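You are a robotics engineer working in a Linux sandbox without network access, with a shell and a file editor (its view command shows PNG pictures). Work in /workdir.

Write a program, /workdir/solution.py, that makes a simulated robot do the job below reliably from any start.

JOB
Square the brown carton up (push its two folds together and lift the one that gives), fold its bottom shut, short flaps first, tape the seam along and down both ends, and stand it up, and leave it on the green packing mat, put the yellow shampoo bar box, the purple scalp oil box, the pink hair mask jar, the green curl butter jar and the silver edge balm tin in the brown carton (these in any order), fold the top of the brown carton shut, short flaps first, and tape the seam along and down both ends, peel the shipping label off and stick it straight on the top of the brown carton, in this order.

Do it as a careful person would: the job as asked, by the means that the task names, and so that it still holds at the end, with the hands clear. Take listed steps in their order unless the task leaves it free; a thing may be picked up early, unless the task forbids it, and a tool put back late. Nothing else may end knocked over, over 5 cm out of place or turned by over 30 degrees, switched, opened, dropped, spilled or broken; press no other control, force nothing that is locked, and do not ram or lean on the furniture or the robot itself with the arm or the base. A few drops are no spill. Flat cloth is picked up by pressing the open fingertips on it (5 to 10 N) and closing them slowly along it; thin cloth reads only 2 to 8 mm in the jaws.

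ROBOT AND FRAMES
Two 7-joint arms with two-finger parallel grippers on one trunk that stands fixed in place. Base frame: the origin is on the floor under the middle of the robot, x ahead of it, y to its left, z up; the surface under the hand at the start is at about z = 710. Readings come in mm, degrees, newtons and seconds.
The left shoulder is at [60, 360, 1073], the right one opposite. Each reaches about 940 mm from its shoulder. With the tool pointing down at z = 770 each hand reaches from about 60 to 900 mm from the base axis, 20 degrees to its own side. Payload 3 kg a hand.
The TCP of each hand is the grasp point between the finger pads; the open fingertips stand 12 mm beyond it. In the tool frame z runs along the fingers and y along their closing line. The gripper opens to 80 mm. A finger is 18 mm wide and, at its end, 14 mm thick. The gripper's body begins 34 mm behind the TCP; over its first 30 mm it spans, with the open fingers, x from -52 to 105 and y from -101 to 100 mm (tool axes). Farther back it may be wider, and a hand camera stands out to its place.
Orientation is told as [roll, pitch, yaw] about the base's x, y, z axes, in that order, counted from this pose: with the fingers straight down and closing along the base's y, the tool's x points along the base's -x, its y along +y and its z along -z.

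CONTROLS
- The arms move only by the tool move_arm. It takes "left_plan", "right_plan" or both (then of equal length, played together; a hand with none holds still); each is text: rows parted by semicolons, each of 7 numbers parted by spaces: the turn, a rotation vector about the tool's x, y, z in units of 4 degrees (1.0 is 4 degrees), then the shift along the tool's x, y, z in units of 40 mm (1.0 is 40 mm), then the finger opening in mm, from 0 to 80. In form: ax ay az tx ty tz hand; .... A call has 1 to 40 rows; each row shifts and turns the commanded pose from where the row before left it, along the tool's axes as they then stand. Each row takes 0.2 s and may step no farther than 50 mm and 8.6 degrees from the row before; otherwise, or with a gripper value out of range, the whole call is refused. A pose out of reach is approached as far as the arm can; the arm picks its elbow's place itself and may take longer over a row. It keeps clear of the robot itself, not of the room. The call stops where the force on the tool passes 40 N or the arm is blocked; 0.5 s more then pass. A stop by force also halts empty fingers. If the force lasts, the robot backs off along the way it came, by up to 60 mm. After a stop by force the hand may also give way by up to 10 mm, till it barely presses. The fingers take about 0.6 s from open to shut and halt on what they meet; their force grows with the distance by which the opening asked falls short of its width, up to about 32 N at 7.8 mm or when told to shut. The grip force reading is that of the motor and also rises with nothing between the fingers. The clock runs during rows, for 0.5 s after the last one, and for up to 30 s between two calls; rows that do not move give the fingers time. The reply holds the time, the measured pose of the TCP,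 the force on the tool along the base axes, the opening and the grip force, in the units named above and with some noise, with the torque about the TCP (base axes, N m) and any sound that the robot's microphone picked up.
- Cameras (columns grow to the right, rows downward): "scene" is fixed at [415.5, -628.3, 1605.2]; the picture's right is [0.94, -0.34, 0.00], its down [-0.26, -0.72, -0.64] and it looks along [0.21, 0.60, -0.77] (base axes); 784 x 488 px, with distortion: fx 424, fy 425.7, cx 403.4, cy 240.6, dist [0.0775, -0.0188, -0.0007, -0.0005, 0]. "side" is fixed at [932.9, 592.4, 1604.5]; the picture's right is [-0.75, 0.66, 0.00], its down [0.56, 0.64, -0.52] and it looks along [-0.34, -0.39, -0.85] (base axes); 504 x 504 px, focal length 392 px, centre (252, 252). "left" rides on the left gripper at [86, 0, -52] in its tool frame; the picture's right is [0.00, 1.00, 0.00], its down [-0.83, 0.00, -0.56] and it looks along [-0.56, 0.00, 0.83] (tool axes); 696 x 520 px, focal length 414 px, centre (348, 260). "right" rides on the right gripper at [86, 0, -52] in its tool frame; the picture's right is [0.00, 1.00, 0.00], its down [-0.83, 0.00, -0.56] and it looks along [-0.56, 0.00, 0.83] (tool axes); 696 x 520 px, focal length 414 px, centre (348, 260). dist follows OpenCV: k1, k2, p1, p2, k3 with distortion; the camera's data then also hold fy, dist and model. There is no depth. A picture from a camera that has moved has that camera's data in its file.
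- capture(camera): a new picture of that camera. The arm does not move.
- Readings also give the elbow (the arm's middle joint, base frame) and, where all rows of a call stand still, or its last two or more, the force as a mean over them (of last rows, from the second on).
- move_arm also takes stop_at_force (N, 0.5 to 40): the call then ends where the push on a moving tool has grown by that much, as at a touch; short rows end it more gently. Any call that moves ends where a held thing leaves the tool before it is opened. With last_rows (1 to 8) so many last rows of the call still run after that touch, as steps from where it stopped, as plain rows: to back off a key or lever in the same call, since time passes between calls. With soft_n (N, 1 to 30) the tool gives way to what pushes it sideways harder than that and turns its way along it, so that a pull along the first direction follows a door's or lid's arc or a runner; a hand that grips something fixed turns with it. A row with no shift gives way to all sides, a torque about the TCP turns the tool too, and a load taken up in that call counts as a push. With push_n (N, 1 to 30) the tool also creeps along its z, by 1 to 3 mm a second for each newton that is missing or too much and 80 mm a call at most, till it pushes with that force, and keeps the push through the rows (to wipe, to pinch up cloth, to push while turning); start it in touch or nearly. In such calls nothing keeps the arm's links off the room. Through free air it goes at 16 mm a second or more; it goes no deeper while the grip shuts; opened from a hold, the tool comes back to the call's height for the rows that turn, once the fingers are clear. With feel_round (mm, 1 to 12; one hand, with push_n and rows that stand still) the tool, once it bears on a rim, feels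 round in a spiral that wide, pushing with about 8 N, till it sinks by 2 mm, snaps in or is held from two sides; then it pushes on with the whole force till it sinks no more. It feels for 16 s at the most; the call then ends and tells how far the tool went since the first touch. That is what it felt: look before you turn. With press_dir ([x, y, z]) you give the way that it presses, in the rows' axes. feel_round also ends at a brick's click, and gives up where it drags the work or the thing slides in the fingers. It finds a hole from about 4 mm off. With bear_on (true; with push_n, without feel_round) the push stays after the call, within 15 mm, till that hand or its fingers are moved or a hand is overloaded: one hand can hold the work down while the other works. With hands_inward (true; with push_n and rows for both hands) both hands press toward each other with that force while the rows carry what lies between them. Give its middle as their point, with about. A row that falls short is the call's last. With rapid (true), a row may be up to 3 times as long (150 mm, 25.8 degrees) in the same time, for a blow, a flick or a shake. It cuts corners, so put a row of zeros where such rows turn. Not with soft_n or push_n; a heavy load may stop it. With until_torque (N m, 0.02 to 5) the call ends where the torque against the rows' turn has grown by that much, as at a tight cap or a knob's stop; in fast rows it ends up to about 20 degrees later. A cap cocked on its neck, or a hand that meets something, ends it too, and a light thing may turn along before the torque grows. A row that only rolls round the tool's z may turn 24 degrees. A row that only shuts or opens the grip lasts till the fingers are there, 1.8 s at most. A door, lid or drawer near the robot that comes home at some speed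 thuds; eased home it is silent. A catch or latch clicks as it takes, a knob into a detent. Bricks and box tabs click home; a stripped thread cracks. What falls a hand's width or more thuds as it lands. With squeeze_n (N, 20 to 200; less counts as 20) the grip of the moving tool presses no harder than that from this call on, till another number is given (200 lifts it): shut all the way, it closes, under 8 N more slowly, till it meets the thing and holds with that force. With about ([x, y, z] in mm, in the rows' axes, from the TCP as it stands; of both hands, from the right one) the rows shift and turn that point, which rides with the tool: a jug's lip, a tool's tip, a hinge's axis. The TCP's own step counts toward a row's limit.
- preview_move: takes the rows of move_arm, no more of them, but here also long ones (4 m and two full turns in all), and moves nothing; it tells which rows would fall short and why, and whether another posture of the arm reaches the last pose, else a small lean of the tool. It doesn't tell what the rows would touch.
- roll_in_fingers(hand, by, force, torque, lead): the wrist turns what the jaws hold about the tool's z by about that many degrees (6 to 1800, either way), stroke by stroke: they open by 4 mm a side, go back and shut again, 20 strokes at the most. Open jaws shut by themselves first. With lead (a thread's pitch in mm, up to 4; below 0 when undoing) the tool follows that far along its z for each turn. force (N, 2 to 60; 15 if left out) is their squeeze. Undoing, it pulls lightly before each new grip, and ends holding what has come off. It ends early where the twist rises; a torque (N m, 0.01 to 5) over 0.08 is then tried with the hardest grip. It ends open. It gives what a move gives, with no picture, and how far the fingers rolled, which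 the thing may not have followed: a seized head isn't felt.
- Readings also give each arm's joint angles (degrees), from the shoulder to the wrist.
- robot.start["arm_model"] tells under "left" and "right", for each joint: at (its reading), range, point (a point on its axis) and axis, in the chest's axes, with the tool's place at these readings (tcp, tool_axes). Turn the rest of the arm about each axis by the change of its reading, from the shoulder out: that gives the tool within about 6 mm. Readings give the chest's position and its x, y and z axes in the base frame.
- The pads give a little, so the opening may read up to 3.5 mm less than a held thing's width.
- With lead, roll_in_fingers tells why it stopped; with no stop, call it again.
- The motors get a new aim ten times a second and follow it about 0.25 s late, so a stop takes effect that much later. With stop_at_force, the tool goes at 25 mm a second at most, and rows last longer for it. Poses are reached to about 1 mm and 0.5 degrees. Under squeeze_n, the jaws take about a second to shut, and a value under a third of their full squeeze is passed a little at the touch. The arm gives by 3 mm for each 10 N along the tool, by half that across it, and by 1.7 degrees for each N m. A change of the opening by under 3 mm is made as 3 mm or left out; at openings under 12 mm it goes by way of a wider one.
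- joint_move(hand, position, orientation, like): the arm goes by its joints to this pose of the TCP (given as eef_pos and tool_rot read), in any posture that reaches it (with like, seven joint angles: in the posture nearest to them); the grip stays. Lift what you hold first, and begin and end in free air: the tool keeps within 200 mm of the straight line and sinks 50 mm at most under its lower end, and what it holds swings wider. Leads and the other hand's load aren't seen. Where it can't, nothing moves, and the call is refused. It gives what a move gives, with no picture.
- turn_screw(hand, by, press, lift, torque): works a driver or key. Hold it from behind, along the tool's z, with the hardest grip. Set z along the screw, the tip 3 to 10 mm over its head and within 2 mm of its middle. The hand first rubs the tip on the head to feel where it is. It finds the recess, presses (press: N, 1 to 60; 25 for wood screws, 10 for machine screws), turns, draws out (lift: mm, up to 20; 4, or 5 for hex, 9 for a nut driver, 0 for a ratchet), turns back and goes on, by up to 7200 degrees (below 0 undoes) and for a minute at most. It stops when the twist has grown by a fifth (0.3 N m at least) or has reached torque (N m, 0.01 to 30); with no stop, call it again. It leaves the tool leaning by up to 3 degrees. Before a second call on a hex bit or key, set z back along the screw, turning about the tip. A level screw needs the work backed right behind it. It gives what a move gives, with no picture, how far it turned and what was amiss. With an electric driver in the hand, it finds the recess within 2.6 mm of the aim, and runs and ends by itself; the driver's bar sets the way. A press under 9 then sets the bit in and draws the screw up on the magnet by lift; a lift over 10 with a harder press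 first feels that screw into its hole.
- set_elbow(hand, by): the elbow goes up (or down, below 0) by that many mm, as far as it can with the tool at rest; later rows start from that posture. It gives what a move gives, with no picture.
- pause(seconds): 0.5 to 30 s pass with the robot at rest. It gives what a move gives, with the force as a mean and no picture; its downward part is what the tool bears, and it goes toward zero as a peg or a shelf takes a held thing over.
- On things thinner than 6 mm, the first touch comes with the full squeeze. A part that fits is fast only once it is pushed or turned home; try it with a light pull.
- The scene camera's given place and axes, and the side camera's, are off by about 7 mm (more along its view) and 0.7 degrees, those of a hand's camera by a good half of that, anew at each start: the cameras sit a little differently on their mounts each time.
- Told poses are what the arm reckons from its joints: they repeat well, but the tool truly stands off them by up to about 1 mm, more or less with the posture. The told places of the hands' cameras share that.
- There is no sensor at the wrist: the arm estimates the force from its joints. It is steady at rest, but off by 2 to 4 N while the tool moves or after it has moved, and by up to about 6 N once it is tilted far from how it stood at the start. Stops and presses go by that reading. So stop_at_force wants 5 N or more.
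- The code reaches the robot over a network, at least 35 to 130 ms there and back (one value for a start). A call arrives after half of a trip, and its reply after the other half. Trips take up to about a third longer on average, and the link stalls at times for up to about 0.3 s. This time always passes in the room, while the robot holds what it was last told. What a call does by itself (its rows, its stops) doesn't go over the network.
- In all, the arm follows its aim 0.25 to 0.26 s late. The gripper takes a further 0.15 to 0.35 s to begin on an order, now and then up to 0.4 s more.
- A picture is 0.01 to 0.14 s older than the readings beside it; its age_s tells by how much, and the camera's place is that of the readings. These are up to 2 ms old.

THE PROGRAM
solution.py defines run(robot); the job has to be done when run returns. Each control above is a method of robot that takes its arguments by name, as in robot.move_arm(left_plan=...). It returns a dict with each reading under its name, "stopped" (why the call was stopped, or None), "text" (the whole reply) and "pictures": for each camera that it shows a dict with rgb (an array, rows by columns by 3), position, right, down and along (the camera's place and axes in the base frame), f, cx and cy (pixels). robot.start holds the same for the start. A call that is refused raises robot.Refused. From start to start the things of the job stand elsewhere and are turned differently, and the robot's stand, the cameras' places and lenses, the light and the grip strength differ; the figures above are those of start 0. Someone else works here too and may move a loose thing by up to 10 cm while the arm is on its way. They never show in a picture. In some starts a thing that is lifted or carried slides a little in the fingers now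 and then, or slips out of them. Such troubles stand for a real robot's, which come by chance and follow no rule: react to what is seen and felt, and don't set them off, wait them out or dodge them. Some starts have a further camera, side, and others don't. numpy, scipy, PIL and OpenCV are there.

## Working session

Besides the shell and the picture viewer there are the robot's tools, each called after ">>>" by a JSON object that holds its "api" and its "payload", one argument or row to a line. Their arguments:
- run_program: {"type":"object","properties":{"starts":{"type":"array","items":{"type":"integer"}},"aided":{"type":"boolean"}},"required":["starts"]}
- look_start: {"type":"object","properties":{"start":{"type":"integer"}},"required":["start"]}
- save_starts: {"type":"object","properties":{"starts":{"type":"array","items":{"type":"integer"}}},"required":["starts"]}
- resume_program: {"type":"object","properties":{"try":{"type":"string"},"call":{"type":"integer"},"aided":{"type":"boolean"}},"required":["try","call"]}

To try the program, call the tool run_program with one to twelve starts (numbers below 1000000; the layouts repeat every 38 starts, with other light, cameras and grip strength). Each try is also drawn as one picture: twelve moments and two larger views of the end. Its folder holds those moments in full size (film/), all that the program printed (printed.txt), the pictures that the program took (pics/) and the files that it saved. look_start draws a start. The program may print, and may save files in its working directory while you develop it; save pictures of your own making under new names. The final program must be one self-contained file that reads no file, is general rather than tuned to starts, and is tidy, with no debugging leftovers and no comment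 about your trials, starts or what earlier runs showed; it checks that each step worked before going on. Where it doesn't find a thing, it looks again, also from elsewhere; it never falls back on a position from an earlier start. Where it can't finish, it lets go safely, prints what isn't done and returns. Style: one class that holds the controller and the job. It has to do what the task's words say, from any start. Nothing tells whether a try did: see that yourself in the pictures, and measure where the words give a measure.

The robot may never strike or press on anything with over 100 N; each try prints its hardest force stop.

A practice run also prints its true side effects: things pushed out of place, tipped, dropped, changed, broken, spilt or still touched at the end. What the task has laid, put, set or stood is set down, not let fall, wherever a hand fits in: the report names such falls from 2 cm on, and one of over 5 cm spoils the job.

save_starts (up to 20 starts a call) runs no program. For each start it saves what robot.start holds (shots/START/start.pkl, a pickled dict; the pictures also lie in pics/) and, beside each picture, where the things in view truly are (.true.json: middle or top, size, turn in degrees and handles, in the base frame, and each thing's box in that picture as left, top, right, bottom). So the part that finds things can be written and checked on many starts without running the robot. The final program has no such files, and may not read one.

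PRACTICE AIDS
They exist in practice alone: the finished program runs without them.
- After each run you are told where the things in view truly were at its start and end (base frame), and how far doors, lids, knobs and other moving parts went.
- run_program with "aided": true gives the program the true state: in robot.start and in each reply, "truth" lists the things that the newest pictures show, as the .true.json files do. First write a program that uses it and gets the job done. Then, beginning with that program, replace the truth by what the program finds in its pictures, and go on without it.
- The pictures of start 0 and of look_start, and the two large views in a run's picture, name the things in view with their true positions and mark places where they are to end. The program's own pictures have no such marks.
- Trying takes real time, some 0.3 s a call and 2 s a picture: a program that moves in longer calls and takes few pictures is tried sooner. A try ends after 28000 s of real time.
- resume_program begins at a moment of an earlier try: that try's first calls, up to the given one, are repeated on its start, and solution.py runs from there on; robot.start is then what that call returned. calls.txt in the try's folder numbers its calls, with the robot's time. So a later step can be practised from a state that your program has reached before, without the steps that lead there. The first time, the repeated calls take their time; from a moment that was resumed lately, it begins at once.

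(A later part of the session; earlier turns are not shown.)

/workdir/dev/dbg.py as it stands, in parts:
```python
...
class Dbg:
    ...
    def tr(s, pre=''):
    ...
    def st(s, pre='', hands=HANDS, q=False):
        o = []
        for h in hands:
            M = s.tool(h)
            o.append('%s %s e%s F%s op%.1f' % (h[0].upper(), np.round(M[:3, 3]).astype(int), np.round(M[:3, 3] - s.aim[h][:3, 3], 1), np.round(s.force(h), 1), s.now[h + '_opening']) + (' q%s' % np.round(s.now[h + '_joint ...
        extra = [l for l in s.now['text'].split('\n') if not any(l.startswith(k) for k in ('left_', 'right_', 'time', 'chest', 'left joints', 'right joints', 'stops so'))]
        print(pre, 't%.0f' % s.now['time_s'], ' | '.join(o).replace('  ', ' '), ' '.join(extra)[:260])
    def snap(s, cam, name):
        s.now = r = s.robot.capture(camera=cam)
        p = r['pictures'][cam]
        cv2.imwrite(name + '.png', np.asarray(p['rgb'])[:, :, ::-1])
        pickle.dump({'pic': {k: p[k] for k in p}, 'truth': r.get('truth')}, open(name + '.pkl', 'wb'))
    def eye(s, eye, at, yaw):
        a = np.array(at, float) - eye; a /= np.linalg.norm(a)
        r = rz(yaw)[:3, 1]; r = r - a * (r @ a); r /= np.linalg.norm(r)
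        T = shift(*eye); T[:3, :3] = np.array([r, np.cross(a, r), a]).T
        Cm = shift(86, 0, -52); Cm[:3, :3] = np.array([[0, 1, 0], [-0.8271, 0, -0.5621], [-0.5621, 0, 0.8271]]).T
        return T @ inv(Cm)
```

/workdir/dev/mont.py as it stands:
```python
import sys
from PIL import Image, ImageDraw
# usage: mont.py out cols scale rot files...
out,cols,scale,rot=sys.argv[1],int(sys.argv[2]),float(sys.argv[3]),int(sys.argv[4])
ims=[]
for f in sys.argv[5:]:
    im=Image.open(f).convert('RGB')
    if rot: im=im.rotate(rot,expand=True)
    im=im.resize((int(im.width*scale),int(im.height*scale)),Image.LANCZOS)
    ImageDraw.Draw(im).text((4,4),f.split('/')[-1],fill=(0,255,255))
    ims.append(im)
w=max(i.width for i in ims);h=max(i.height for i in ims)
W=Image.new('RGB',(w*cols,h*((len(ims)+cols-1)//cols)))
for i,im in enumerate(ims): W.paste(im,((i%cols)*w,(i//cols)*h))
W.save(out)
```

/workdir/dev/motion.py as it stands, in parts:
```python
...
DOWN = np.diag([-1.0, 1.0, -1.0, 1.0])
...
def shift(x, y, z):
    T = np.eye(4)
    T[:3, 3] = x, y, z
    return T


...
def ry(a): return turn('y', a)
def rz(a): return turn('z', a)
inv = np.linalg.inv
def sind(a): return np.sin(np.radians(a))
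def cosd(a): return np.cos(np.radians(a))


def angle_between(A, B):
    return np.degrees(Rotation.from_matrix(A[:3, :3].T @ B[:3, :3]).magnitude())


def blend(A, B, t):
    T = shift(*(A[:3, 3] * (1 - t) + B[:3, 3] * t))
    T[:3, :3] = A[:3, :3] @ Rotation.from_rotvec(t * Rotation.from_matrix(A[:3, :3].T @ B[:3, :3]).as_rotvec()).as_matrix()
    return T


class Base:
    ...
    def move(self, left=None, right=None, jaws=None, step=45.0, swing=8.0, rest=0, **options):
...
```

View /workdir/v/a.png

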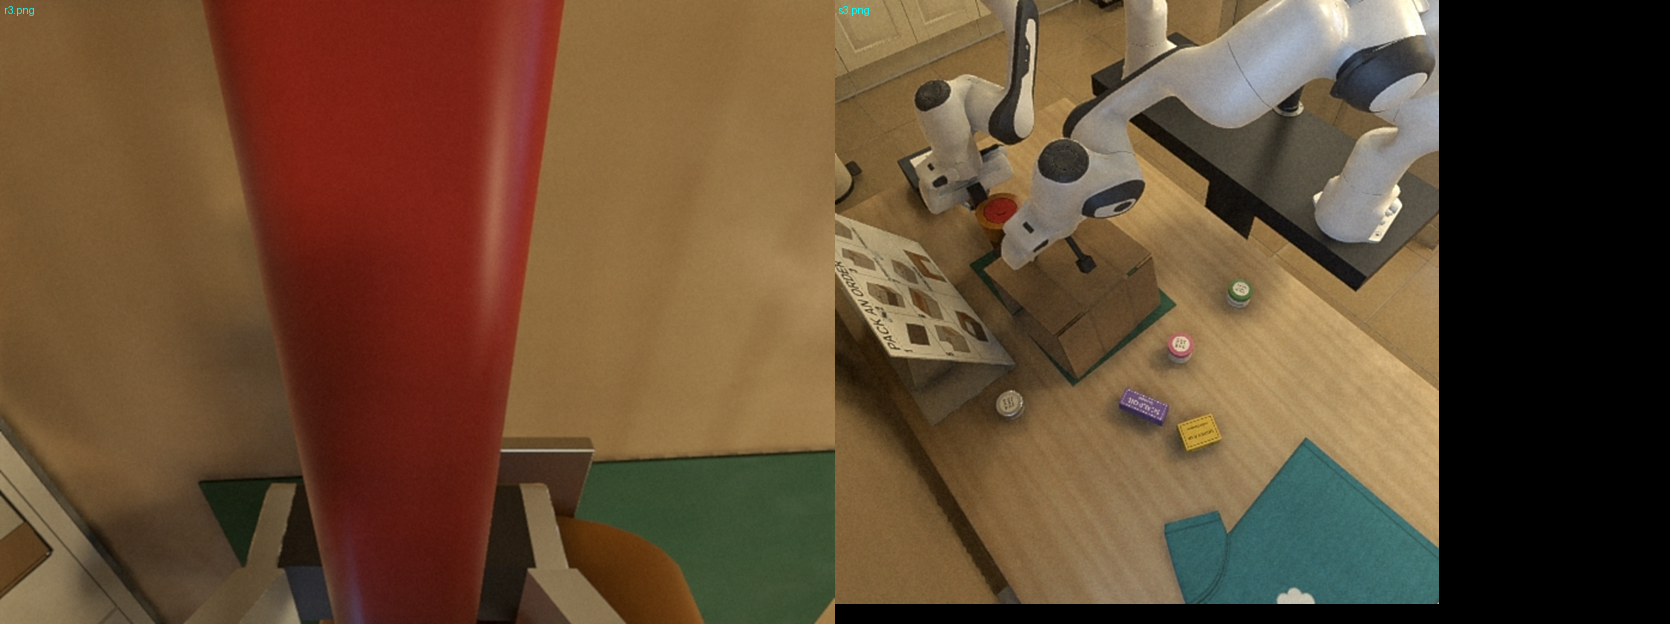

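View /workdir/runs/013_start0/film.png

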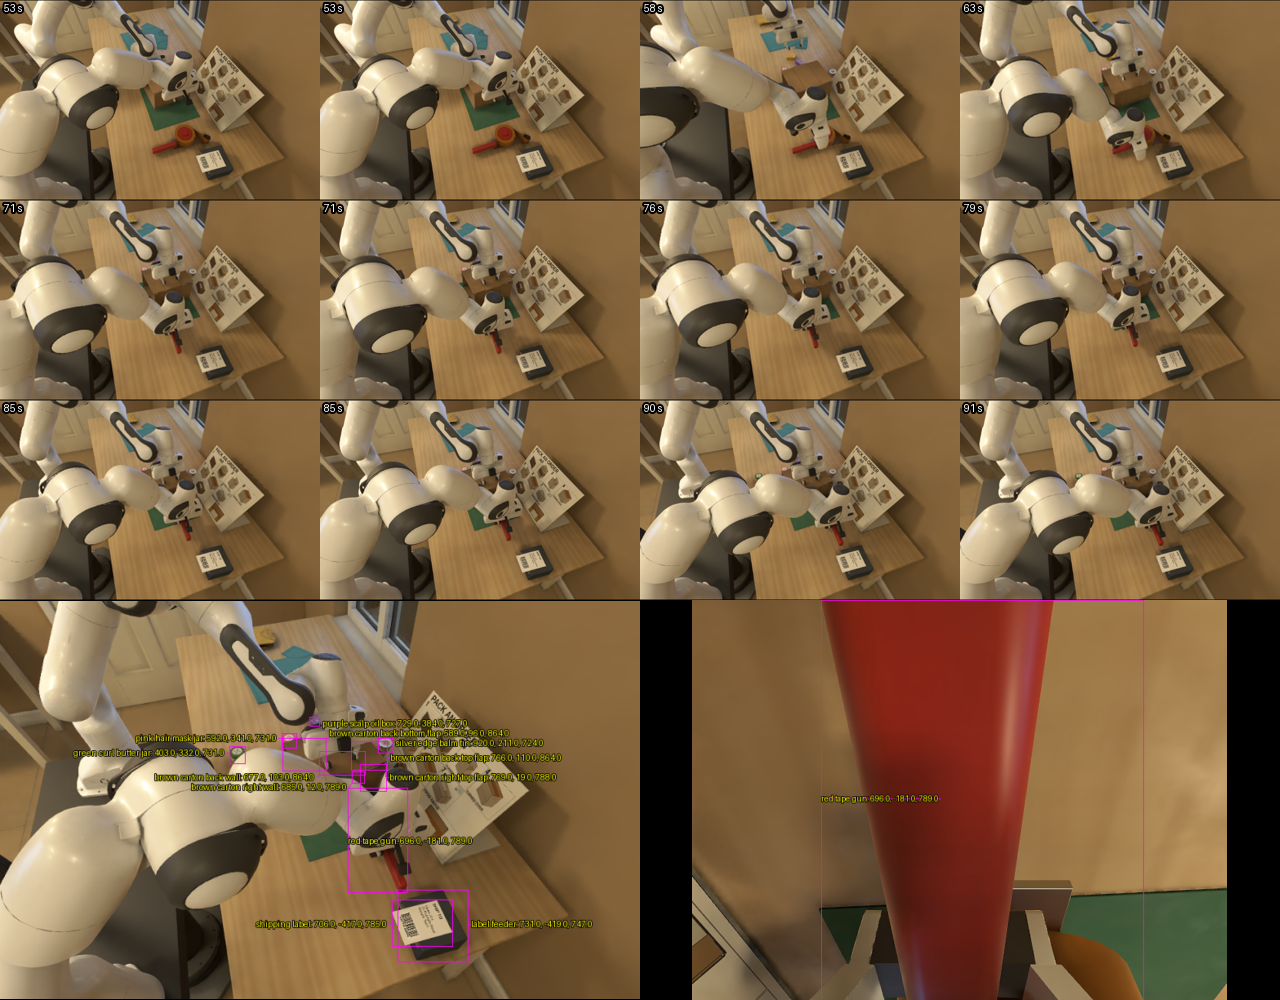

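```bash
cd /workdir; cat > dev/e11.py <<'EOF'
class X(Base, Dbg): pass
def run(robot):
    b = X(robot)
    G = shift(620, -250, 739)
    grip = shift(-42, -17, 0) @ DOWN
    roller = shift(142, -52, 0)
    b.move(right=G @ shift(0, 0, 130) @ grip, jaws={'right': 44})
    b.move(right=G @ grip)
    b.move(jaws={'right': 0}, rest=4); b.st('shut', ['right'])
    b.move(right=G @ shift(-60, 0, 200) @ grip, step=25)
    UP = np.eye(4); UP[:3, :3] = np.array([[0, 0, -1], [1, 0, 0], [0, -1, 0]]).T
    Y = -20
    def gun(x, gap, phi):
        return shift(x, Y, 719 + 12 + gap) @ UP @ rz(-phi) @ inv(roller) @ grip
    b.move(b.eye([660, 170, 800], [660, Y, 740], -90), gun(700, 60, -20), step=25); b.st('near', q=True); b.tr()
    b.snap('left', 'l0')
    b.move(right=gun(700, 10, -20), step=15)
    for gap in (4, 2, 0, -2, -4, -6):
        b.move(right=gun(700, gap, -20), step=10, rest=2); b.st('gap %d' % gap, ['right']); print(b.now['right_moment'])
    b.tr(); b.snap('left', 'l1')
    for x in (690, 670, 650, 620):
        b.move(right=gun(x, -6, -20), step=5); b.st('x %d' % x, ['right']); print(b.now['right_moment']); b.tr()
    b.snap('left', 'l2')
    for gap in (0, 15, 40):
        b.move(right=gun(620 - gap, gap, -20), step=5); b.st('away %d' % gap, ['right']); print(b.now['right_moment']); b.tr()
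    b.snap('left', 'l3'); b.snap('side', 's3')
    print([t for t in b.now['truth'] if 'tape' in t['name']])
EOF
cat dev/motion.py dev/dbg.py dev/e11.py > solution.py
cat > /tmp/k.py <<'EOF'
import sys; sys.path.insert(0,'dev')
from motion import *; from kin import ARM
exec(open('dev/dbg.py').read())
d=Dbg()
T=d.eye([660,170,800],[660,-20,740],-90); print(np.round(T,2))
T=d.eye([660,170,800],[660,-20,740],90); print(np.round(T,2))
for yaw in (-90,90):
  T=d.eye([660,170,800],[660,-20,740],yaw)
  print(ARM['left'].ik(T,[-4,-24,3,152,1.5,52,-2]))
print(ARM['left'].lo,ARM['left'].hi,ARM['right'].lo,ARM['right'].hi)
EOF
python3 /tmp/k.py
```

```text
[[-0.0000e+00  1.0000e+00 -0.0000e+00  6.6000e+02]
 [ 7.9000e-01  0.0000e+00 -6.2000e-01  7.0280e+01]
 [-6.2000e-01 -0.0000e+00 -7.9000e-01  8.1245e+02]
 [ 0.0000e+00  0.0000e+00  0.0000e+00  1.0000e+00]]
[[-0.0000e+00 -1.0000e+00 -0.0000e+00  6.6000e+02]
 [ 2.9000e-01  0.0000e+00 -9.6000e-01  9.5510e+01]
 [ 9.6000e-01 -0.0000e+00  2.9000e-01  7.3254e+02]
 [ 0.0000e+00  0.0000e+00  0.0000e+00  1.0000e+00]]
(array([  11.31031225,   40.26207205,   10.62903447,  104.45711137,
         55.93804802,   35.9480488 , -117.89706783]), np.float64(3.5848020258756505e-05), np.float64(9.617872642879013e-06))
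(array([-7.12378044, 78.80107196, 14.86227966, 77.51429872, 87.21621973,
       93.58598648, 25.08750781]), np.float64(0.00401120445635412), np.float64(0.0004569871212169064))
[-164.  -99. -164.    6. -164.  -33. -209.] [164.  99. 164. 174. 164. 179. 119.] [-164.  -99. -164.    6. -164.  -33. -209.] [164.  99. 164. 174. 164. 179. 119.]
```

>>> {"api": "run_program", "payload": {
  "starts": [0],
  "aided": true
}}

```text
start 0: the program ran to its end; ended at 32 s after 24 calls; force stops 0; side effects: pk gun is still touched; picture: runs/014_start0/film.png
truly, at the start (base frame, mm): brown carton middle [675.0, 123.0, 714.0], turned -85.0 degrees; green packing mat top [660.0, 55.0, 712.0], turned -90.0 degrees; yellow shampoo bar box middle [687.0, 489.0, 725.0], turned -23.0 degrees; brown carton inside top [631.0, 119.0, 790.0], turned -85.0 degrees; purple scalp oil box middle [729.0, 384.0, 727.0], turned -65.0 degrees; pink hair mask jar middle [592.0, 341.0, 731.0], turned 34.0 degrees; green curl butter jar middle [403.0, 332.0, 731.0], turned 111.0 degrees; silver edge balm tin middle [920.0, 211.0, 724.0], turned 70.0 degrees; shipping label middle [706.0, -417.0, 785.0], turned -95.0 degrees; brown carton back bottom flap middle [600.0, -34.0, 723.0], turned to 0.0 degrees (shut 90.0, open 0.0); brown carton right bottom flap middle [607.0, -64.0, 716.0], turned to -0.0 degrees (shut 90.0, open 0.0); brown carton back wall middle [689.0, -26.0, 723.0], turned to 178.0 degrees (shut 90.0, open 0.0); brown carton front bottom flap middle [586.0, 115.0, 714.0], turned to 0.0 degrees (shut 90.0, open 0.0); brown carton right wall middle [692.0, -56.0, 716.0], turned to 2.0 degrees (shut 90.0, open 0.0); brown carton left bottom flap middle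 [588.0, 146.0, 720.0], turned to 0.0 degrees (shut 90.0, open 0.0); red tape gun middle [620.0, -250.0, 739.0], turned 0.0 degrees
truly, at the end (base frame, mm): green packing mat top [660.0, 55.0, 712.0], turned -90.0 degrees; yellow shampoo bar box middle [687.0, 489.0, 725.0], turned -23.0 degrees; brown carton inside top [630.0, 119.0, 790.0], turned -85.0 degrees; purple scalp oil box middle [729.0, 384.0, 727.0], turned -65.0 degrees; pink hair mask jar middle [592.0, 341.0, 731.0], turned 34.0 degrees; green curl butter jar middle [403.0, 332.0, 731.0], turned 111.0 degrees; silver edge balm tin middle [920.0, 211.0, 724.0], turned 70.0 degrees; shipping label middle [706.0, -417.0, 785.0], turned -95.0 degrees; red tape gun middle [580.0, -19.0, 923.0], turned 0.0 degrees; brown carton left wall middle [672.0, 153.0, 720.0], turned to 2.0 degrees (shut 90.0, open 0.0); brown carton front bottom flap middle [586.0, 115.0, 714.0], turned to 0.0 degrees (shut 90.0, open 0.0); brown carton back wall middle [689.0, -26.0, 723.0], turned to 178.0 degrees (shut 90.0, open 0.0); brown carton left bottom flap middle [588.0, 146.0, 720.0], turned to 0.0 degrees (shut 90.0, open 0.0); brown carton back bottom flap middle [600.0, -34.0, 723.0], turned to 0.3 degrees (shut 90.0, open 0.0); brown carton front top flap middle [763.0, 132.0, 714.0], turned to 0.0 degrees (shut 90.0, open 0.0); brown carton right wall middle [692.0, -56.0, 716.0], turned to 2.0 degrees (shut 90.0, open 0.0)
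truly, parts that move: brown carton back bottom flap turns from 90 (shut) to 0 (open) degrees: 0 at the start, 0 to 0.3 on the way, 0.3 at the end; brown carton right bottom flap turns from 90 (shut) to 0 (open) degrees: -0 at the start, -0 to -0 on the way, -0 at the end; brown carton back wall turns from 90 (shut) to 0 (open) degrees: 178 at the start, 178 to 178 on the way, 178 at the end; brown carton front bottom flap turns from 90 (shut) to 0 (open) degrees: 0 at the start, 0 to 0 on the way, 0 at the end; brown carton right wall turns from 90 (shut) to 0 (open) degrees: 2 at the start, 2 to 2 on the way, 2 at the end; brown carton left bottom flap turns from 90 (shut) to 0 (open) degrees: 0 at the start, 0 to 0 on the way, 0 at the end; brown carton right top flap turns from 90 (shut) to 0 (open) degrees: -0 at the start, -0 to -0 on the way, -0 at the end; brown carton left wall turns from 90 (shut) to 0 (open) degrees: 2 at the start, 2 to 2 on the way, 2 at the end
51  33 -116] | R [670 -20 976] e[ 0.2 -0.4 0.6] F[-0.3 -1.6 -4.2] op21.8 q[ 6 37  9 102 96 77 20] 
   T  C[675.0, 123.0, 714.0] y-85.0 t0 G[701.0, -20.0, 943.0] y0.0 t90 bbf=0.0 bw=178.0 fbf=0.0 ftf=0.0 lbf=0.0 lw=2.0
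gap 4 t14 R [669 -20 920] e[-0.6 -0.2 0.1] F[-1. -1.8 -5.5] op21.8 
[0.24, 0.17, -0.16]
gap 2 t16 R [669 -20 919] e[-0.7 0.1 0.9] F[-1.6 -1. -2.2] op21.8 
[0.17, 0.09, -0.22]
gap 0 t17 R [670 -20 918] e[-0.5 0.2 2.6] F[-2.4 -1.6 2.5] op21.8 
[0.14, 0.08, -0.23]
gap -2 t18 R [670 -20 918] e[-0.1 0.2 4.6] F[-2.2 -2.3 6.6] op21.8 
[0.12, 0.0, -0.2]
gap -4 t20 R [670 -19 918] e[0.2 0.6 6.4] F[-3.4 -1.4 12.1] op21.8 
[-0.04, -0.08, -0.32]
gap -6 t21 R [670 -20 918] e[-0.2 0.5 8.2] F[-3.3 -2. 14.1] op21.8 
[-0.07, -0.09, -0.31]
   T  C[675.0, 123.0, 717.0] y-85.0 t2 G[701.0, -19.0, 885.0] y1.0 t90 bbf=0.0 bw=178.0 fbf=-0.0 ftf=0.0 lbf=0.0 lw=2.0
x 690 t22 R [662 -20 917] e[1.6 0.2 7.1] F[ 1.2 -0.8 11. ] op21.8 
[0.36, -0.63, -0.19]
   T  C[675.0, 123.0, 717.0] y-85.0 t2 G[694.0, -19.0, 885.0] y1.0 t90 bbf=0.0 bw=178.0 fbf=-0.0 ftf=0.0 lbf=0.0 lw=2.0
x 670 t23 R [641 -20 917] e[0.6 0.2 7.4] F[ 0. -0.8 9.8] op22.1 
[0.42, -0.6, -0.33]
   T  C[675.0, 123.0, 717.0] y-85.0 t2 G[672.0, -19.0, 885.0] y1.0 t90 bbf=0.0 bw=178.0 fbf=-0.0 ftf=0.0 lbf=0.0 lw=2.0
x 650 t25 R [622 -20 917] e[1.5 0.3 7.3] F[ 0.4 0.4 11.9] op22.1 
[0.33, -0.59, -0.19]
   T  C[675.0, 123.0, 717.0] y-85.0 t2 G[654.0, -19.0, 885.0] y1.0 t91 bbf=0.0 bw=178.0 fbf=-0.0 ftf=0.0 lbf=0.0 lw=2.0
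x 620 t26 R [591 -20 917] e[1. 0.3 7. ] F[-0.1 -0.4 11.7] op22.1 
[0.3, -0.6, -0.17]
   T  C[675.0, 123.0, 717.0] y-85.0 t2 G[623.0, -19.0, 885.0] y1.0 t90 bbf=0.3 bw=178.0 fbf=0.0 ftf=0.0 lbf=0.0 lw=2.0
away 0 t28 R [590 -20 918] e[-0.1 -0.3 2.1] F[-0.7 -0.3 2.2] op22.1 
[0.32, -0.11, -0.19]
   T  C[675.0, 123.0, 717.0] y-85.0 t2 G[621.0, -20.0, 886.0] y1.0 t90 bbf=0.3 bw=178.0 fbf=0.0 ftf=0.0 lbf=0.0 lw=2.0
away 15 t29 R [574 -20 930] e[-0.6 -0.1 -0.7] F[-1.3 -0.7 -4.1] op21.8 
[0.11, 0.17, -0.22]
   T  C[675.0, 123.0, 714.0] y-85.0 t0 G[605.0, -20.0, 898.0] y0.0 t90 bbf=0.3 bw=178.0 fbf=0.0 ftf=0.0 lbf=0.0 lw=2.0
away 40 t32 R [549 -20 955] e[-1.  0.3 -0.8] F[-3.1 1.3 -6.2] op21.8 
[0.4, 0.26, -0.38]
   T  C[675.0, 123.0, 714.0] y-85.0 t0 G[580.0, -19.0, 922.0] y0.0 t90 bbf=0.3 bw=178.0 fbf=0.0 ftf=0.0 lbf=0.0 lw=2.0
[{'name': 'red tape gun', 'centre': [580.0, -19.0, 923.0], 'size': [307.0, 125.0, 58.0], 'yaw': 0.0, 'tilt': 90, 'foot_top_z': [757.0, 1088.0], 'handles': [[531.0, -20.0, 1004.0]]}]
```

```bash
cd /workdir; cd runs/014_start0; python3 ../../dev/mont.py ../../v/a.png 2 1.0 0 l0.png l1.png l2.png l3.png
```

```text
(no output)
```

View /workdir/v/a.png

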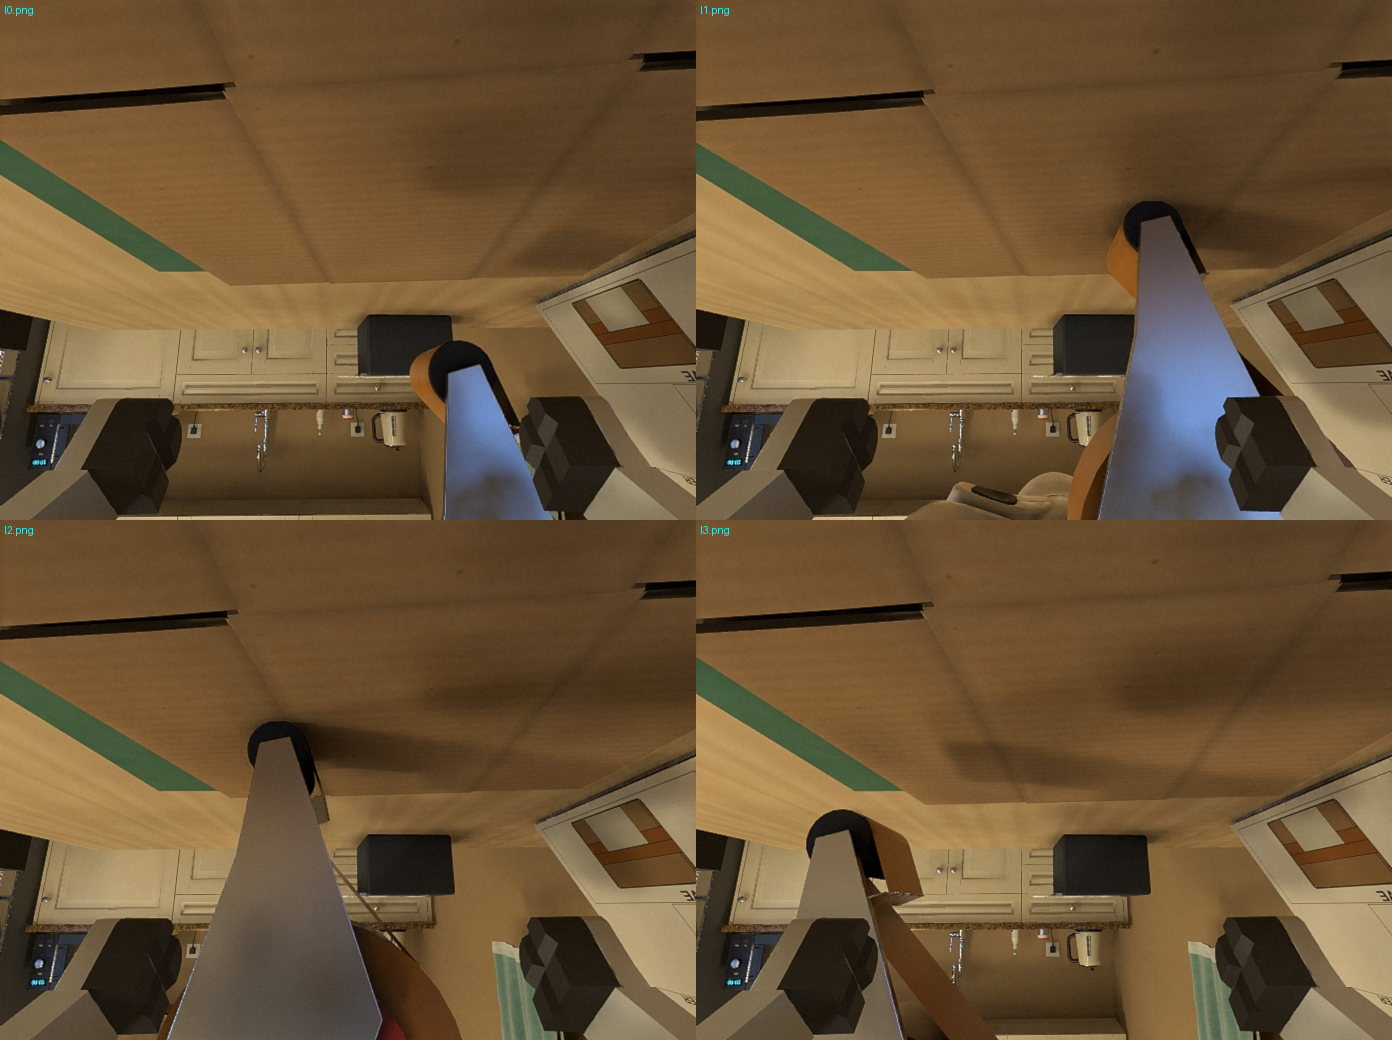

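```bash
cd /workdir; cat runs/014_start0/calls.txt | cut -c1-100 | head -12; cat > dev/e12.py <<'EOF'
class X(Base, Dbg): pass
def run(robot):
    b = X(robot); b.jaws['right'] = 0
    grip = shift(-42, -17, 0) @ DOWN
    roller = shift(142, -52, 0)
    UP = np.eye(4); UP[:3, :3] = np.array([[0, 0, -1], [1, 0, 0], [0, -1, 0]]).T
    Y = -20
    def gun(x, gap, phi):
        return shift(x, Y, 719 + 12 + gap) @ UP @ rz(-phi) @ inv(roller) @ grip
    for k, (phi, x0, x1) in enumerate(((-50, 720, 660), (10, 720, 660), (36, 700, 640), (-20, 640, 710))):
        b.move(right=gun(x0, 20, phi), step=25)
        b.move(right=gun(x0, -4, phi), step=8, rest=3); b.st('press %d' % phi, ['right']); print(b.now['right_moment'])
        b.move(right=gun(x1, -4, phi), step=6); b.st('drag', ['right']); print(b.now['right_moment'])
        b.move(right=gun(x1 - 15, 20, phi), step=6); b.st('up', ['right']); print(b.now['right_moment']); b.tr()
        b.snap('left', 'l%d' % k)
EOF
cat dev/motion.py dev/dbg.py dev/e12.py > solution.py
```

```text
1 1.8 s move_arm
2 3.0 s move_arm
3 5.1 s move_arm
4 7.6 s move_arm
5 11.7 s move_arm
6 11.8 s capture
7 13.3 s move_arm
8 14.5 s move_arm
9 15.8 s move_arm
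10 17.0 s move_arm
11 18.2 s move_arm
12 19.5 s move_arm
```

>>> {"api": "resume_program", "payload": {
  "try": "014_start0",
  "call": 6,
  "aided": true
}}

```text
start 0: the program ran to its end; ended at 45 s after 20 calls; force stops 0; side effects: pk gun is still touched; picture: runs/015_start0/film.png
truly, at the start (base frame, mm): brown carton middle [675.0, 123.0, 714.0], turned -85.0 degrees; green packing mat top [660.0, 55.0, 712.0], turned -90.0 degrees; yellow shampoo bar box middle [687.0, 489.0, 725.0], turned -23.0 degrees; brown carton inside top [631.0, 119.0, 790.0], turned -85.0 degrees; purple scalp oil box middle [729.0, 384.0, 727.0], turned -65.0 degrees; pink hair mask jar middle [592.0, 341.0, 731.0], turned 34.0 degrees; green curl butter jar middle [403.0, 332.0, 731.0], turned 111.0 degrees; silver edge balm tin middle [920.0, 211.0, 724.0], turned 70.0 degrees; shipping label middle [706.0, -417.0, 785.0], turned -95.0 degrees; brown carton back bottom flap middle [600.0, -34.0, 723.0], turned to 0.0 degrees (shut 90.0, open 0.0); brown carton right bottom flap middle [607.0, -64.0, 716.0], turned to -0.0 degrees (shut 90.0, open 0.0); brown carton back wall middle [689.0, -26.0, 723.0], turned to 178.0 degrees (shut 90.0, open 0.0); brown carton front bottom flap middle [586.0, 115.0, 714.0], turned to 0.0 degrees (shut 90.0, open 0.0); brown carton right wall middle [692.0, -56.0, 716.0], turned to 2.0 degrees (shut 90.0, open 0.0); brown carton left bottom flap middle [588.0, 146.0, 720.0], turned to 0.0 degrees (shut 90.0, open 0.0); red tape gun middle [620.0, -250.0, 739.0], turned 0.0 degrees
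truly, at the end (base frame, mm): green packing mat top [660.0, 55.0, 712.0], turned -90.0 degrees; yellow shampoo bar box middle [687.0, 489.0, 725.0], turned -23.0 degrees; brown carton inside top [631.0, 119.0, 790.0], turned -85.0 degrees; purple scalp oil box middle [729.0, 384.0, 727.0], turned -65.0 degrees; pink hair mask jar middle [592.0, 341.0, 731.0], turned 34.0 degrees; green curl butter jar middle [403.0, 332.0, 731.0], turned 111.0 degrees; silver edge balm tin middle [920.0, 211.0, 724.0], turned 70.0 degrees; shipping label middle [706.0, -417.0, 785.0], turned -95.0 degrees; red tape gun middle [696.0, -20.0, 902.0], turned 1.0 degrees; brown carton left wall middle [672.0, 153.0, 720.0], turned to 2.0 degrees (shut 90.0, open 0.0); brown carton front bottom flap middle [586.0, 115.0, 714.0], turned to 0.0 degrees (shut 90.0, open 0.0); brown carton back wall middle [689.0, -26.0, 723.0], turned to 178.0 degrees (shut 90.0, open 0.0); brown carton left bottom flap middle [588.0, 146.0, 720.0], turned to 0.0 degrees (shut 90.0, open 0.0); brown carton back bottom flap middle [600.0, -34.0, 723.0], turned to 0.3 degrees (shut 90.0, open 0.0); brown carton front top flap middle [763.0, 132.0, 714.0], turned to 0.0 degrees (shut 90.0, open 0.0); brown carton left top flap middle [757.0, 161.0, 720.0], turned to 0.0 degrees (shut 90.0, open 0.0)
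truly, parts that move: brown carton back bottom flap turns from 90 (shut) to 0 (open) degrees: 0 at the start, 0 to 0.4 on the way, 0.3 at the end; brown carton right bottom flap turns from 90 (shut) to 0 (open) degrees: -0 at the start, -0 to -0 on the way, -0 at the end; brown carton back wall turns from 90 (shut) to 0 (open) degrees: 178 at the start, 178 to 178 on the way, 178 at the end; brown carton front bottom flap turns from 90 (shut) to 0 (open) degrees: 0 at the start, 0 to 0 on the way, 0 at the end; brown carton right wall turns from 90 (shut) to 0 (open) degrees: 2 at the start, 2 to 2 on the way, 2 at the end; brown carton left bottom flap turns from 90 (shut) to 0 (open) degrees: 0 at the start, 0 to 0 on the way, 0 at the end; brown carton right top flap turns from 90 (shut) to 0 (open) degrees: -0 at the start, -0 to -0 on the way, 0 at the end; brown carton left wall turns from 90 (shut) to 0 (open) degrees: 2 at the start, 2 to 2 on the way, 2 at the end
press -50 t15 R [601 -20 875] e[-0.5 0.5 3.1] F[-1.6 0.5 2.4] op21.8 
[0.3, -0.49, -0.04]
drag t18 R [542 -20 875] e[ 0.1 -0.1 2.5] F[-1.9 -0.6 3.5] op21.8 
[0.23, -0.69, -0.34]
up t20 R [525 -20 896] e[-1.6 0.1 -0.2] F[-2.1 -0.2 -6. ] op21.8 
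[0.36, 0.25, -0.41]
   T  C[675.0, 123.0, 714.0] y-85.0 t0 G[568.0, -20.0, 882.0] y0.0 t90 bbf=0.0 bw=178.0 fbf=0.0 ftf=0.0 lbf=0.0 lw=2.0
press 10 t24 R [786 -20 909] e[-0.3 0.3 6.9] F[-1.4 -0.8 8.9] op21.8 
[-0.04, 0.59, -0.21]
drag t27 R [726 -19 909] e[0. 0. 0.] F[ 0.5 -1.5 7.2] op21.8 
[0.41, 0.77, -0.07]
up t29 R [710 -21 920] e[0. 0. 0.] F[-1.5 1.3 -2.8] op21.8 
[0.03, 0.05, -0.18]
   T  C[675.0, 123.0, 714.0] y-85.0 t0 G[721.0, -21.0, 876.0] y-175.0 t89 bbf=0.0 bw=178.0 fbf=0.0 ftf=0.0 lbf=0.0 lw=2.0
press 36 t32 R [830 -20 880] e[0. 0. 0.] F[-1.4 -0.5 -5. ] op21.8 right hand out of reach, approached as far as the arm can: row 1 (row 1: the arm is stretched; short by 5.0 mm and 0.0 degrees)
[0.12, -0.07, -0.14]
drag t34 R [776 -19 858] e[-0.5 0.8 3.1] F[-1.1 -0.9 2.9] op22.1 
[0.43, 0.95, -0.15]
up t36 R [761 -20 879] e[-0.7 0.2 0.1] F[-2.6 -1.5 -5.6] op21.8 
[0.35, -0.03, -0.35]
   T  C[675.0, 123.0, 714.0] y-85.0 t0 G[750.0, -19.0, 835.0] y180.0 t90 bbf=0.0 bw=178.0 fbf=0.0 ftf=0.0 lbf=0.0 lw=2.0
press -20 t40 R [611 -19 918] e[0.8 0.7 6.4] F[-3.  0.5 9.2] op21.8 
[0.22, -0.01, -0.16]
drag t43 R [680 -19 918] e[0.2 0.8 6.3] F[-3.8 -0.9 9.2] op21.8 
[0.21, 0.04, -0.34]
up t45 R [665 -20 936] e[ 0.4 -0.4 -0.1] F[-2.2 -0.3 -5. ] op21.8 
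[0.16, 0.24, -0.33]
   T  C[675.0, 123.0, 714.0] y-85.0 t0 G[696.0, -20.0, 903.0] y1.0 t90 bbf=0.3 bw=178.0 fbf=0.0 ftf=0.0 lbf=0.0 lw=2.0
```

```bash
cd /workdir; cd runs/015_start0; python3 ../../dev/mont.py ../../v/a.png 2 0.8 180 l0.png l1.png l2.png l3.png
```

```text
(no output)
```

View /workdir/v/a.png

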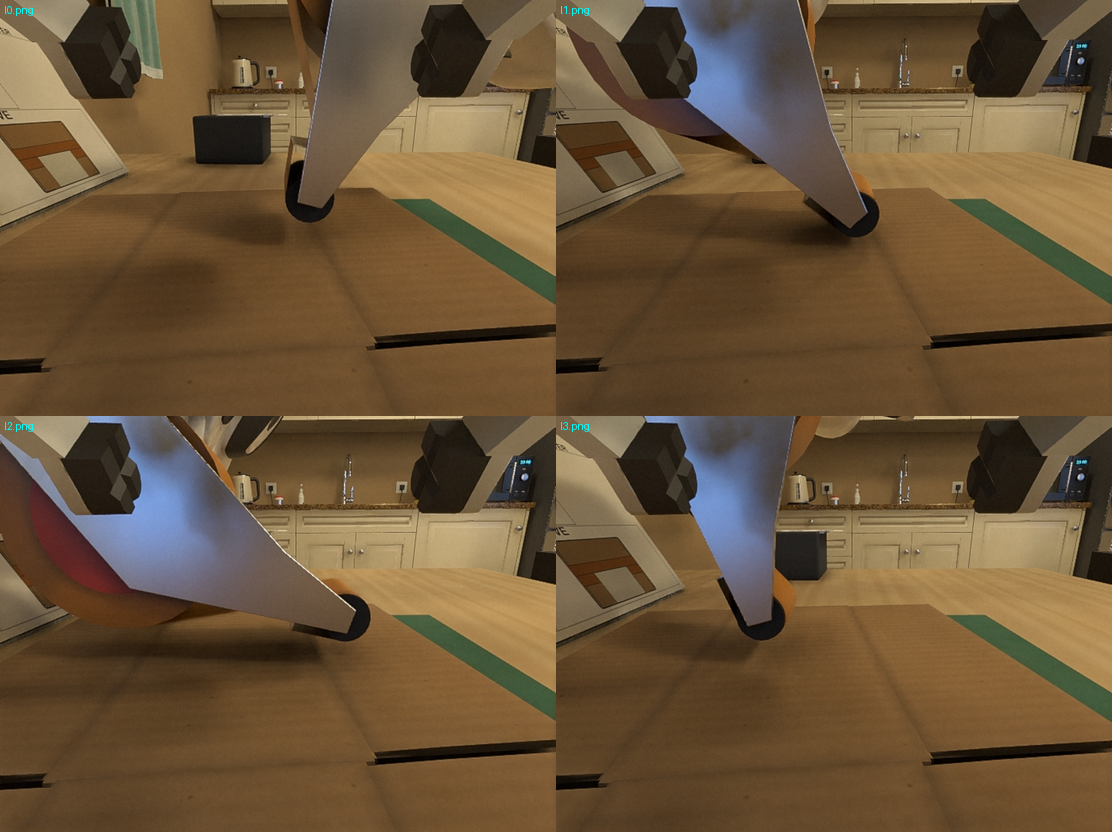

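```bash
cd /workdir; tail -3 runs/013_start0/calls.txt; cat > dev/e13.py <<'EOF'
class X(Base, Dbg): pass
def run(robot):
    b = X(robot); b.jaws['right'] = 0
    b.move(right=shift(0, -30, 100) @ b.aim['right'], step=15); b.st('up', ['right']); print(b.now['right_moment'])
    b.move(shift(0,0,100) @ b.aim['left'], shift(400, -450, 900) @ DOWN, step=25); b.st('away', ['right']); print(b.now['right_moment']); b.tr()
    b.move(b.eye([660, -130, 1010], [670, 20, 790], 90))
    b.snap('left', 'l0'); b.snap('scene', 'c0')
EOF
cat dev/motion.py dev/dbg.py dev/e13.py > solution.py
```

```text
67 90.1 s capture
68 90.3 s capture
69 90.5 s capture
```

>>> {"api": "resume_program", "payload": {
  "try": "013_start0",
  "call": 69,
  "aided": true
}}

```text
start 0: the program ran to its end; ended at 102 s after 5 calls; force stops 0; side effects: pk gun is still touched; picture: runs/016_start0/film.png
truly, at the start (base frame, mm): brown carton middle [675.0, 123.0, 714.0], turned -85.0 degrees; green packing mat top [660.0, 55.0, 712.0], turned -90.0 degrees; yellow shampoo bar box middle [687.0, 489.0, 725.0], turned -23.0 degrees; brown carton inside top [631.0, 119.0, 790.0], turned -85.0 degrees; purple scalp oil box middle [729.0, 384.0, 727.0], turned -65.0 degrees; pink hair mask jar middle [592.0, 341.0, 731.0], turned 34.0 degrees; green curl butter jar middle [403.0, 332.0, 731.0], turned 111.0 degrees; silver edge balm tin middle [920.0, 211.0, 724.0], turned 70.0 degrees; shipping label middle [706.0, -417.0, 785.0], turned -95.0 degrees; brown carton back bottom flap middle [600.0, -34.0, 723.0], turned to 0.0 degrees (shut 90.0, open 0.0); brown carton right bottom flap middle [607.0, -64.0, 716.0], turned to -0.0 degrees (shut 90.0, open 0.0);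 brown carton back wall middle [689.0, -26.0, 723.0], turned to 178.0 degrees (shut 90.0, open 0.0); brown carton front bottom flap middle [586.0, 115.0, 714.0], turned to 0.0 degrees (shut 90.0, open 0.0); brown carton right wall middle [692.0, -56.0, 716.0], turned to 2.0 degrees (shut 90.0, open 0.0); brown carton left bottom flap middle [588.0, 146.0, 720.0], turned to 0.0 degrees (shut 90.0, open 0.0); red tape gun middle [620.0, -250.0, 739.0], turned 0.0 degrees
truly, at the end (base frame, mm): brown carton middle [674.0, 135.0, 714.0], turned -85.0 degrees; yellow shampoo bar box middle [687.0, 489.0, 725.0], turned -23.0 degrees; purple scalp oil box middle [729.0, 384.0, 727.0], turned -65.0 degrees; pink hair mask jar middle [592.0, 341.0, 731.0], turned 34.0 degrees; green curl butter jar middle [403.0, 332.0, 731.0], turned 111.0 degrees; silver edge balm tin middle [920.0, 211.0, 724.0], turned 70.0 degrees; shipping label middle [706.0, -417.0, 785.0], turned -95.0 degrees; red tape gun middle [439.0, -432.0, 899.0], turned 0.0 degrees; brown carton back wall middle [677.0, 104.0, 864.0], turned to 101.8 degrees (shut 90.0, open 0.0); brown carton right wall middle [684.0, 13.0, 789.0], turned to 78.2 degrees (shut 90.0, open 0.0); brown carton back bottom flap middle [588.0, 97.0, 864.0], turned to 0.0 degrees (shut 90.0, open 0.0); brown carton right bottom flap middle [600.0, 6.0, 789.0], turned to -0.0 degrees (shut 90.0, open 0.0); brown carton back top flap middle [765.0, 112.0, 864.0], turned to 0.0 degrees (shut 90.0, open 0.0); brown carton right top flap middle [769.0, 20.0, 789.0], turned to -0.0 degrees (shut 90.0, open 0.0); brown carton front bottom flap middle [586.0, 127.0, 714.0], turned to 0.1 degrees (shut 90.0, open 0.0); brown carton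 left wall middle [667.0, 226.0, 790.0], turned to 78.2 degrees (shut 90.0, open 0.0)
truly, parts that move: brown carton back bottom flap turns from 90 (shut) to 0 (open) degrees: 0 at the start, 0 to 0 on the way, 0 at the end; brown carton right bottom flap turns from 90 (shut) to 0 (open) degrees: -0 at the start, -0 to -0 on the way, -0 at the end; brown carton back wall turns from 90 (shut) to 0 (open) degrees: 178 at the start, 93 to 178 on the way, 101.8 at the end; brown carton front bottom flap turns from 90 (shut) to 0 (open) degrees: 0 at the start, 0 to 0.1 on the way, 0.1 at the end; brown carton right wall turns from 90 (shut) to 0 (open) degrees: 2 at the start, 2 to 87 on the way, 78.2 at the end; brown carton left bottom flap turns from 90 (shut) to 0 (open) degrees: 0 at the start, 0 to 0 on the way, 0 at the end; brown carton left wall turns from 90 (shut) to 0 (open) degrees: 87 at the start, 77.8 to 87 on the way, 78.2 at the end; brown carton left top flap turns from 90 (shut) to 0 (open) degrees: 0 at the start, 0 to 0 on the way, 0 at the end
up t93 R [ 709 -251 891] e[-0.3 0.2 0.2] F[ 0.4 0.9 -5.3] op21.8 
[-0.38, 0.02, -0.13]
away t96 R [ 399 -449 900] e[-0.6 1.4 -0.1] F[ 0.2 0.6 -6.4] op21.8 
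[0.01, 0.36, -0.03]
   T  C[674.0, 135.0, 714.0] y-85.0 t0 G[440.0, -432.0, 898.0] y0.0 t1 bbf=0.0 btf=0.0 bw=101.8 ltf=0.0 lw=78.2 rbf=-0.0 rtf=-0.0 rw=78.2
```

```bash
cd /workdir; cd runs/016_start0; python3 ../../dev/mont.py ../../v/a.png 2 0.9 0 l0.png c0.png
```

```text
(no output)
```

View /workdir/v/a.png

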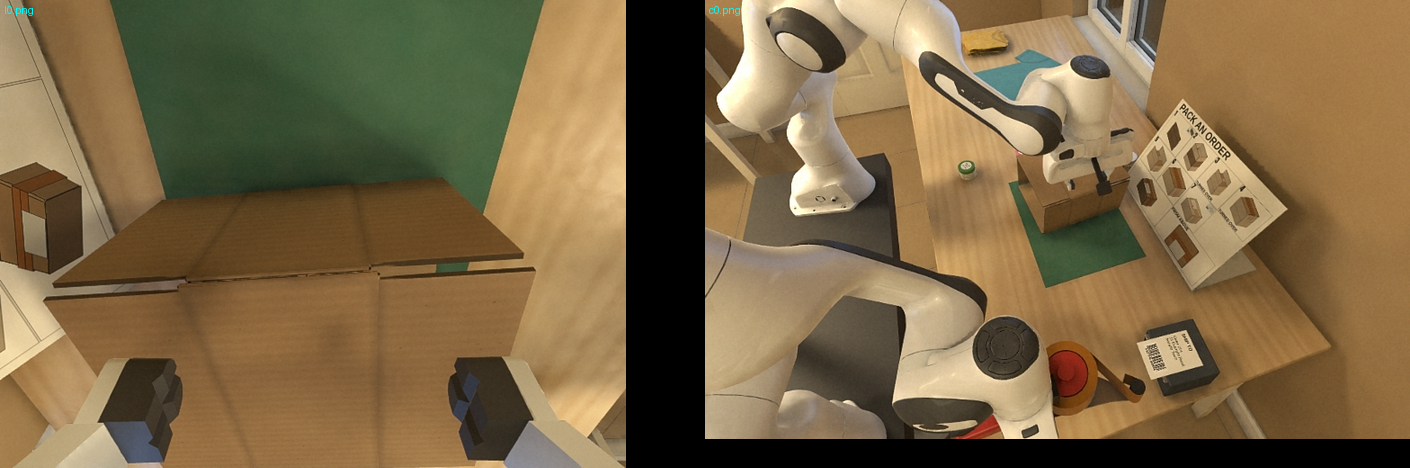

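```bash
cd /workdir
cat > dev/chk.py <<'EOF'
import sys; sys.path.insert(0,'/workdir/dev')
from motion import *; from kin import ARM
np.set_printoptions(suppress=True, linewidth=160)
Q0={'left':np.array([-4.1,-23.8,3,151.8,1.5,51.9,-2.3]),'right':np.array([4.1,-23.8,-3,151.8,-1.5,51.9,2.3])}
def hand_spheres(op):
    S=[]
    for s in (-1,1):
        for z,r,o in ((5,8,7),(-8,9,8),(-22,11,12)): S.append((0,s*(op/2+o),z,r))
    for y in np.linspace(-81,81,7):
        for z in (-54,-74,-94): S.append((0,y,z,22))
    S+=[(-38,0,-63,17),(93,0,-66,21),(62,0,-82,10),(40,0,-95,10),(0,0,-130,46),(0,0,-160,46)]
    return np.array(S,float)
def world(T,S): return np.c_[S[:,:3]@T[:3,:3].T+T[:3,3],S[:,3]]
def arm_spheres(h,q):
    T,P,A=ARM[h].fk(q)
    w=T[:3,3]-207*T[:3,2]
    pts=[(w,50),(w-35*T[:3,2],48),(P[5],58),((P[5]+w)/2,52)]
    for t in np.linspace(0,1,7)[1:]: pts.append((P[5]*(1-t)+P[3]*t,62))
    return np.array([np.r_[p,r] for p,r in pts])
def ss(A,B): return (np.linalg.norm(A[:,None,:3]-B[None,:,:3],axis=2)-A[:,None,3]-B[None,:,3]).min()
def sbox(S,T,half):
    d=np.abs((S[:,:3]-T[:3,3])@T[:3,:3])-half
    return (np.linalg.norm(np.maximum(d,0),axis=1)+np.minimum(d.max(1),0)-S[:,3]).min()
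GUN=np.array([(x,-17,0,17) for x in range(-140,-20,20)]+[(35+28*cosd(a),9+28*sind(a),0,31) for a in range(0,360,45)]+[(x,y,z,14) for x,y in ((142,-52),(125,-32),(105,-35)) for z in (-16,0,16)],float)
def dense(path,step=40,swing=12):
    out=[path[0]]
    for a,b in zip(path,path[1:]):
        n=int(np.ceil(max(np.linalg.norm(a[:3,3]-b[:3,3])/step,angle_between(a,b)/swing,1)))
        out+=[blend(a,b,(i+1)/n) for i in range(n)]
    return out
def follow(h,path,q=None):
    q=Q0[h] if q is None else q
    qs=[];worst=0
    for i,T in enumerate(path):
        q,e,a=ARM[h].ik(T,q,it=60 if i==0 else 22)
        worst=max(worst,e+3*a); qs.append(q)
    return np.array(qs),worst
def viahome(h,path):
    T0=ARM[h].fk(Q0[h])[0]
    pre=dense([T0,path[0]],80,20)
    qs,_=follow(h,pre)
    return follow(h,path,qs[-1])
if __name__=='__main__':
    T,P,A=ARM['left'].fk(Q0['left']); print(np.round(P),np.round(A,2),np.round(T))
EOF
python3 dev/chk.py
cat > /tmp/k.py <<'EOF'
import sys; sys.path.insert(0,'dev')
from chk import *
UP = np.eye(4); UP[:3, :3] = np.array([[0, 0, -1], [-1, 0, 0], [0, 1, 0]]).T   # travel +x
roller=shift(142,-52,0)
def path(C,grip):
    return dense([C@shift(s,0,z)@ry(w)@UP@inv(roller)@grip for s,z,w in ((-120,-50,0),(-120,12,0),(0,12,20),(120,12,50),(120,-50,50))],70,18)
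for beta in (0,25):
  grip=shift(-42,-17,0)@ry(-beta)@DOWN
  for az in (60,90,120,135,150,165,180,210):
    o=[]
    for cx,cy,top in ((560,0,888),(610,-45,888),(610,155,888),(660,55,888),(590,-45,820),(590,155,820),(690,-45,820),(690,155,820),(730,55,820)):
        qs,w=viahome('right',path(shift(cx,cy,top)@rz(az),grip))
        o.append('%4d/%4d'%(w,qs[:,5].min()))
    print(beta,az,' '.join(o))
EOF
time python3 /tmp/k.py
```

```text
[[  60.  360. 1073.]
 [  60.  360. 1073.]
 [ -67.  351. 1362.]
 [   8.  352. 1396.]
 [ 361.  364. 1224.]
 [ 361.  364. 1224.]
 [ 449.  367. 1117.]] [[ 0.    0.   -1.  ]
 [-0.07  1.    0.  ]
 [ 0.4   0.03 -0.91]
 [-0.02  1.    0.02]
 [-0.79 -0.03  0.62]
 [-0.04  1.    0.  ]
 [-0.   -0.    1.  ]] [[  -1.    0.    0.  450.]
 [   0.    1.    0.  368.]
 [  -0.    0.   -1. 1017.]
 [   0.    0.    0.    1.]]
0 60    1/  81    0/  75 1500/  73  683/ -29    0/  83  938/ -29  986/  77 1030/ -29  848/ -29
0 90  269/ -29  122/  75  634/ -29  899/ -29  624/ -29  863/ -29   66/  67 1080/  96  751/  91
0 120  639/ -10   62/  42  378/  41  856/  36  154/  41   44/  43  852/ -29   37/  30  904/  29
0 135  134/  46   81/  47 1264/ -20  951/  32  996/ -29  973/ -29   81/  38  619/  19  365/  22
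0 150  206/  11   21/  50  263/  28  679/ -29    0/  46  185/  29    0/  48  305/  24    0/  33
0 165    0/  61    0/  65    0/  38    0/  54    0/  69    0/  39    0/  66    0/  39  358/  54
0 180    0/  75    0/  79    0/  57    0/  67    0/  78    0/  57    0/  76  355/  67  495/  31
0 210    0/  96  335/  91  939/ 175  895/ -29    3/  71  371/  97  400/ 116  863/ -29 1029/ -29
25 60  626/  57  570/  50 1197/  74 1409/  61  269/  53 1024/ -29 1654/ -29 1952/ -29  821/  41
25 90  348/ -29  819/   8 1032/ -20  550/ -29  579/ -29  946/ -29 1345/ -29  785/ -29  731/ -29
25 120    4/ -29    0/ -24  747/ -29   68/ -29    0/ -22  830/ -29    0/ -18  586/ -29  196/ -29
25 135    0/  -2    0/   8    2/ -29    0/  -4    0/   7    0/ -29    7/  12   73/ -29    0/   0
25 150    0/  15  801/ -29    0/   5    0/  11   33/  25    0/   7   73/  23    4/   7   23/  12
25 165   24/  25   23/  30    9/  12 1142/  21  192/  36   32/  16    0/  35 1072/   0  587/  15
25 180    0/  40    0/  45    0/  26    0/  37    0/  49   24/  27    0/  49 1114/  39 2161/ -29
25 210    0/  75  390/  94  640/ -29  929/ -29    0/  76  362/  90 1062/ 175 1272/  42 1024/ -29
real	0m6.638s
user	0m6.785s
sys	0m0.056s
```

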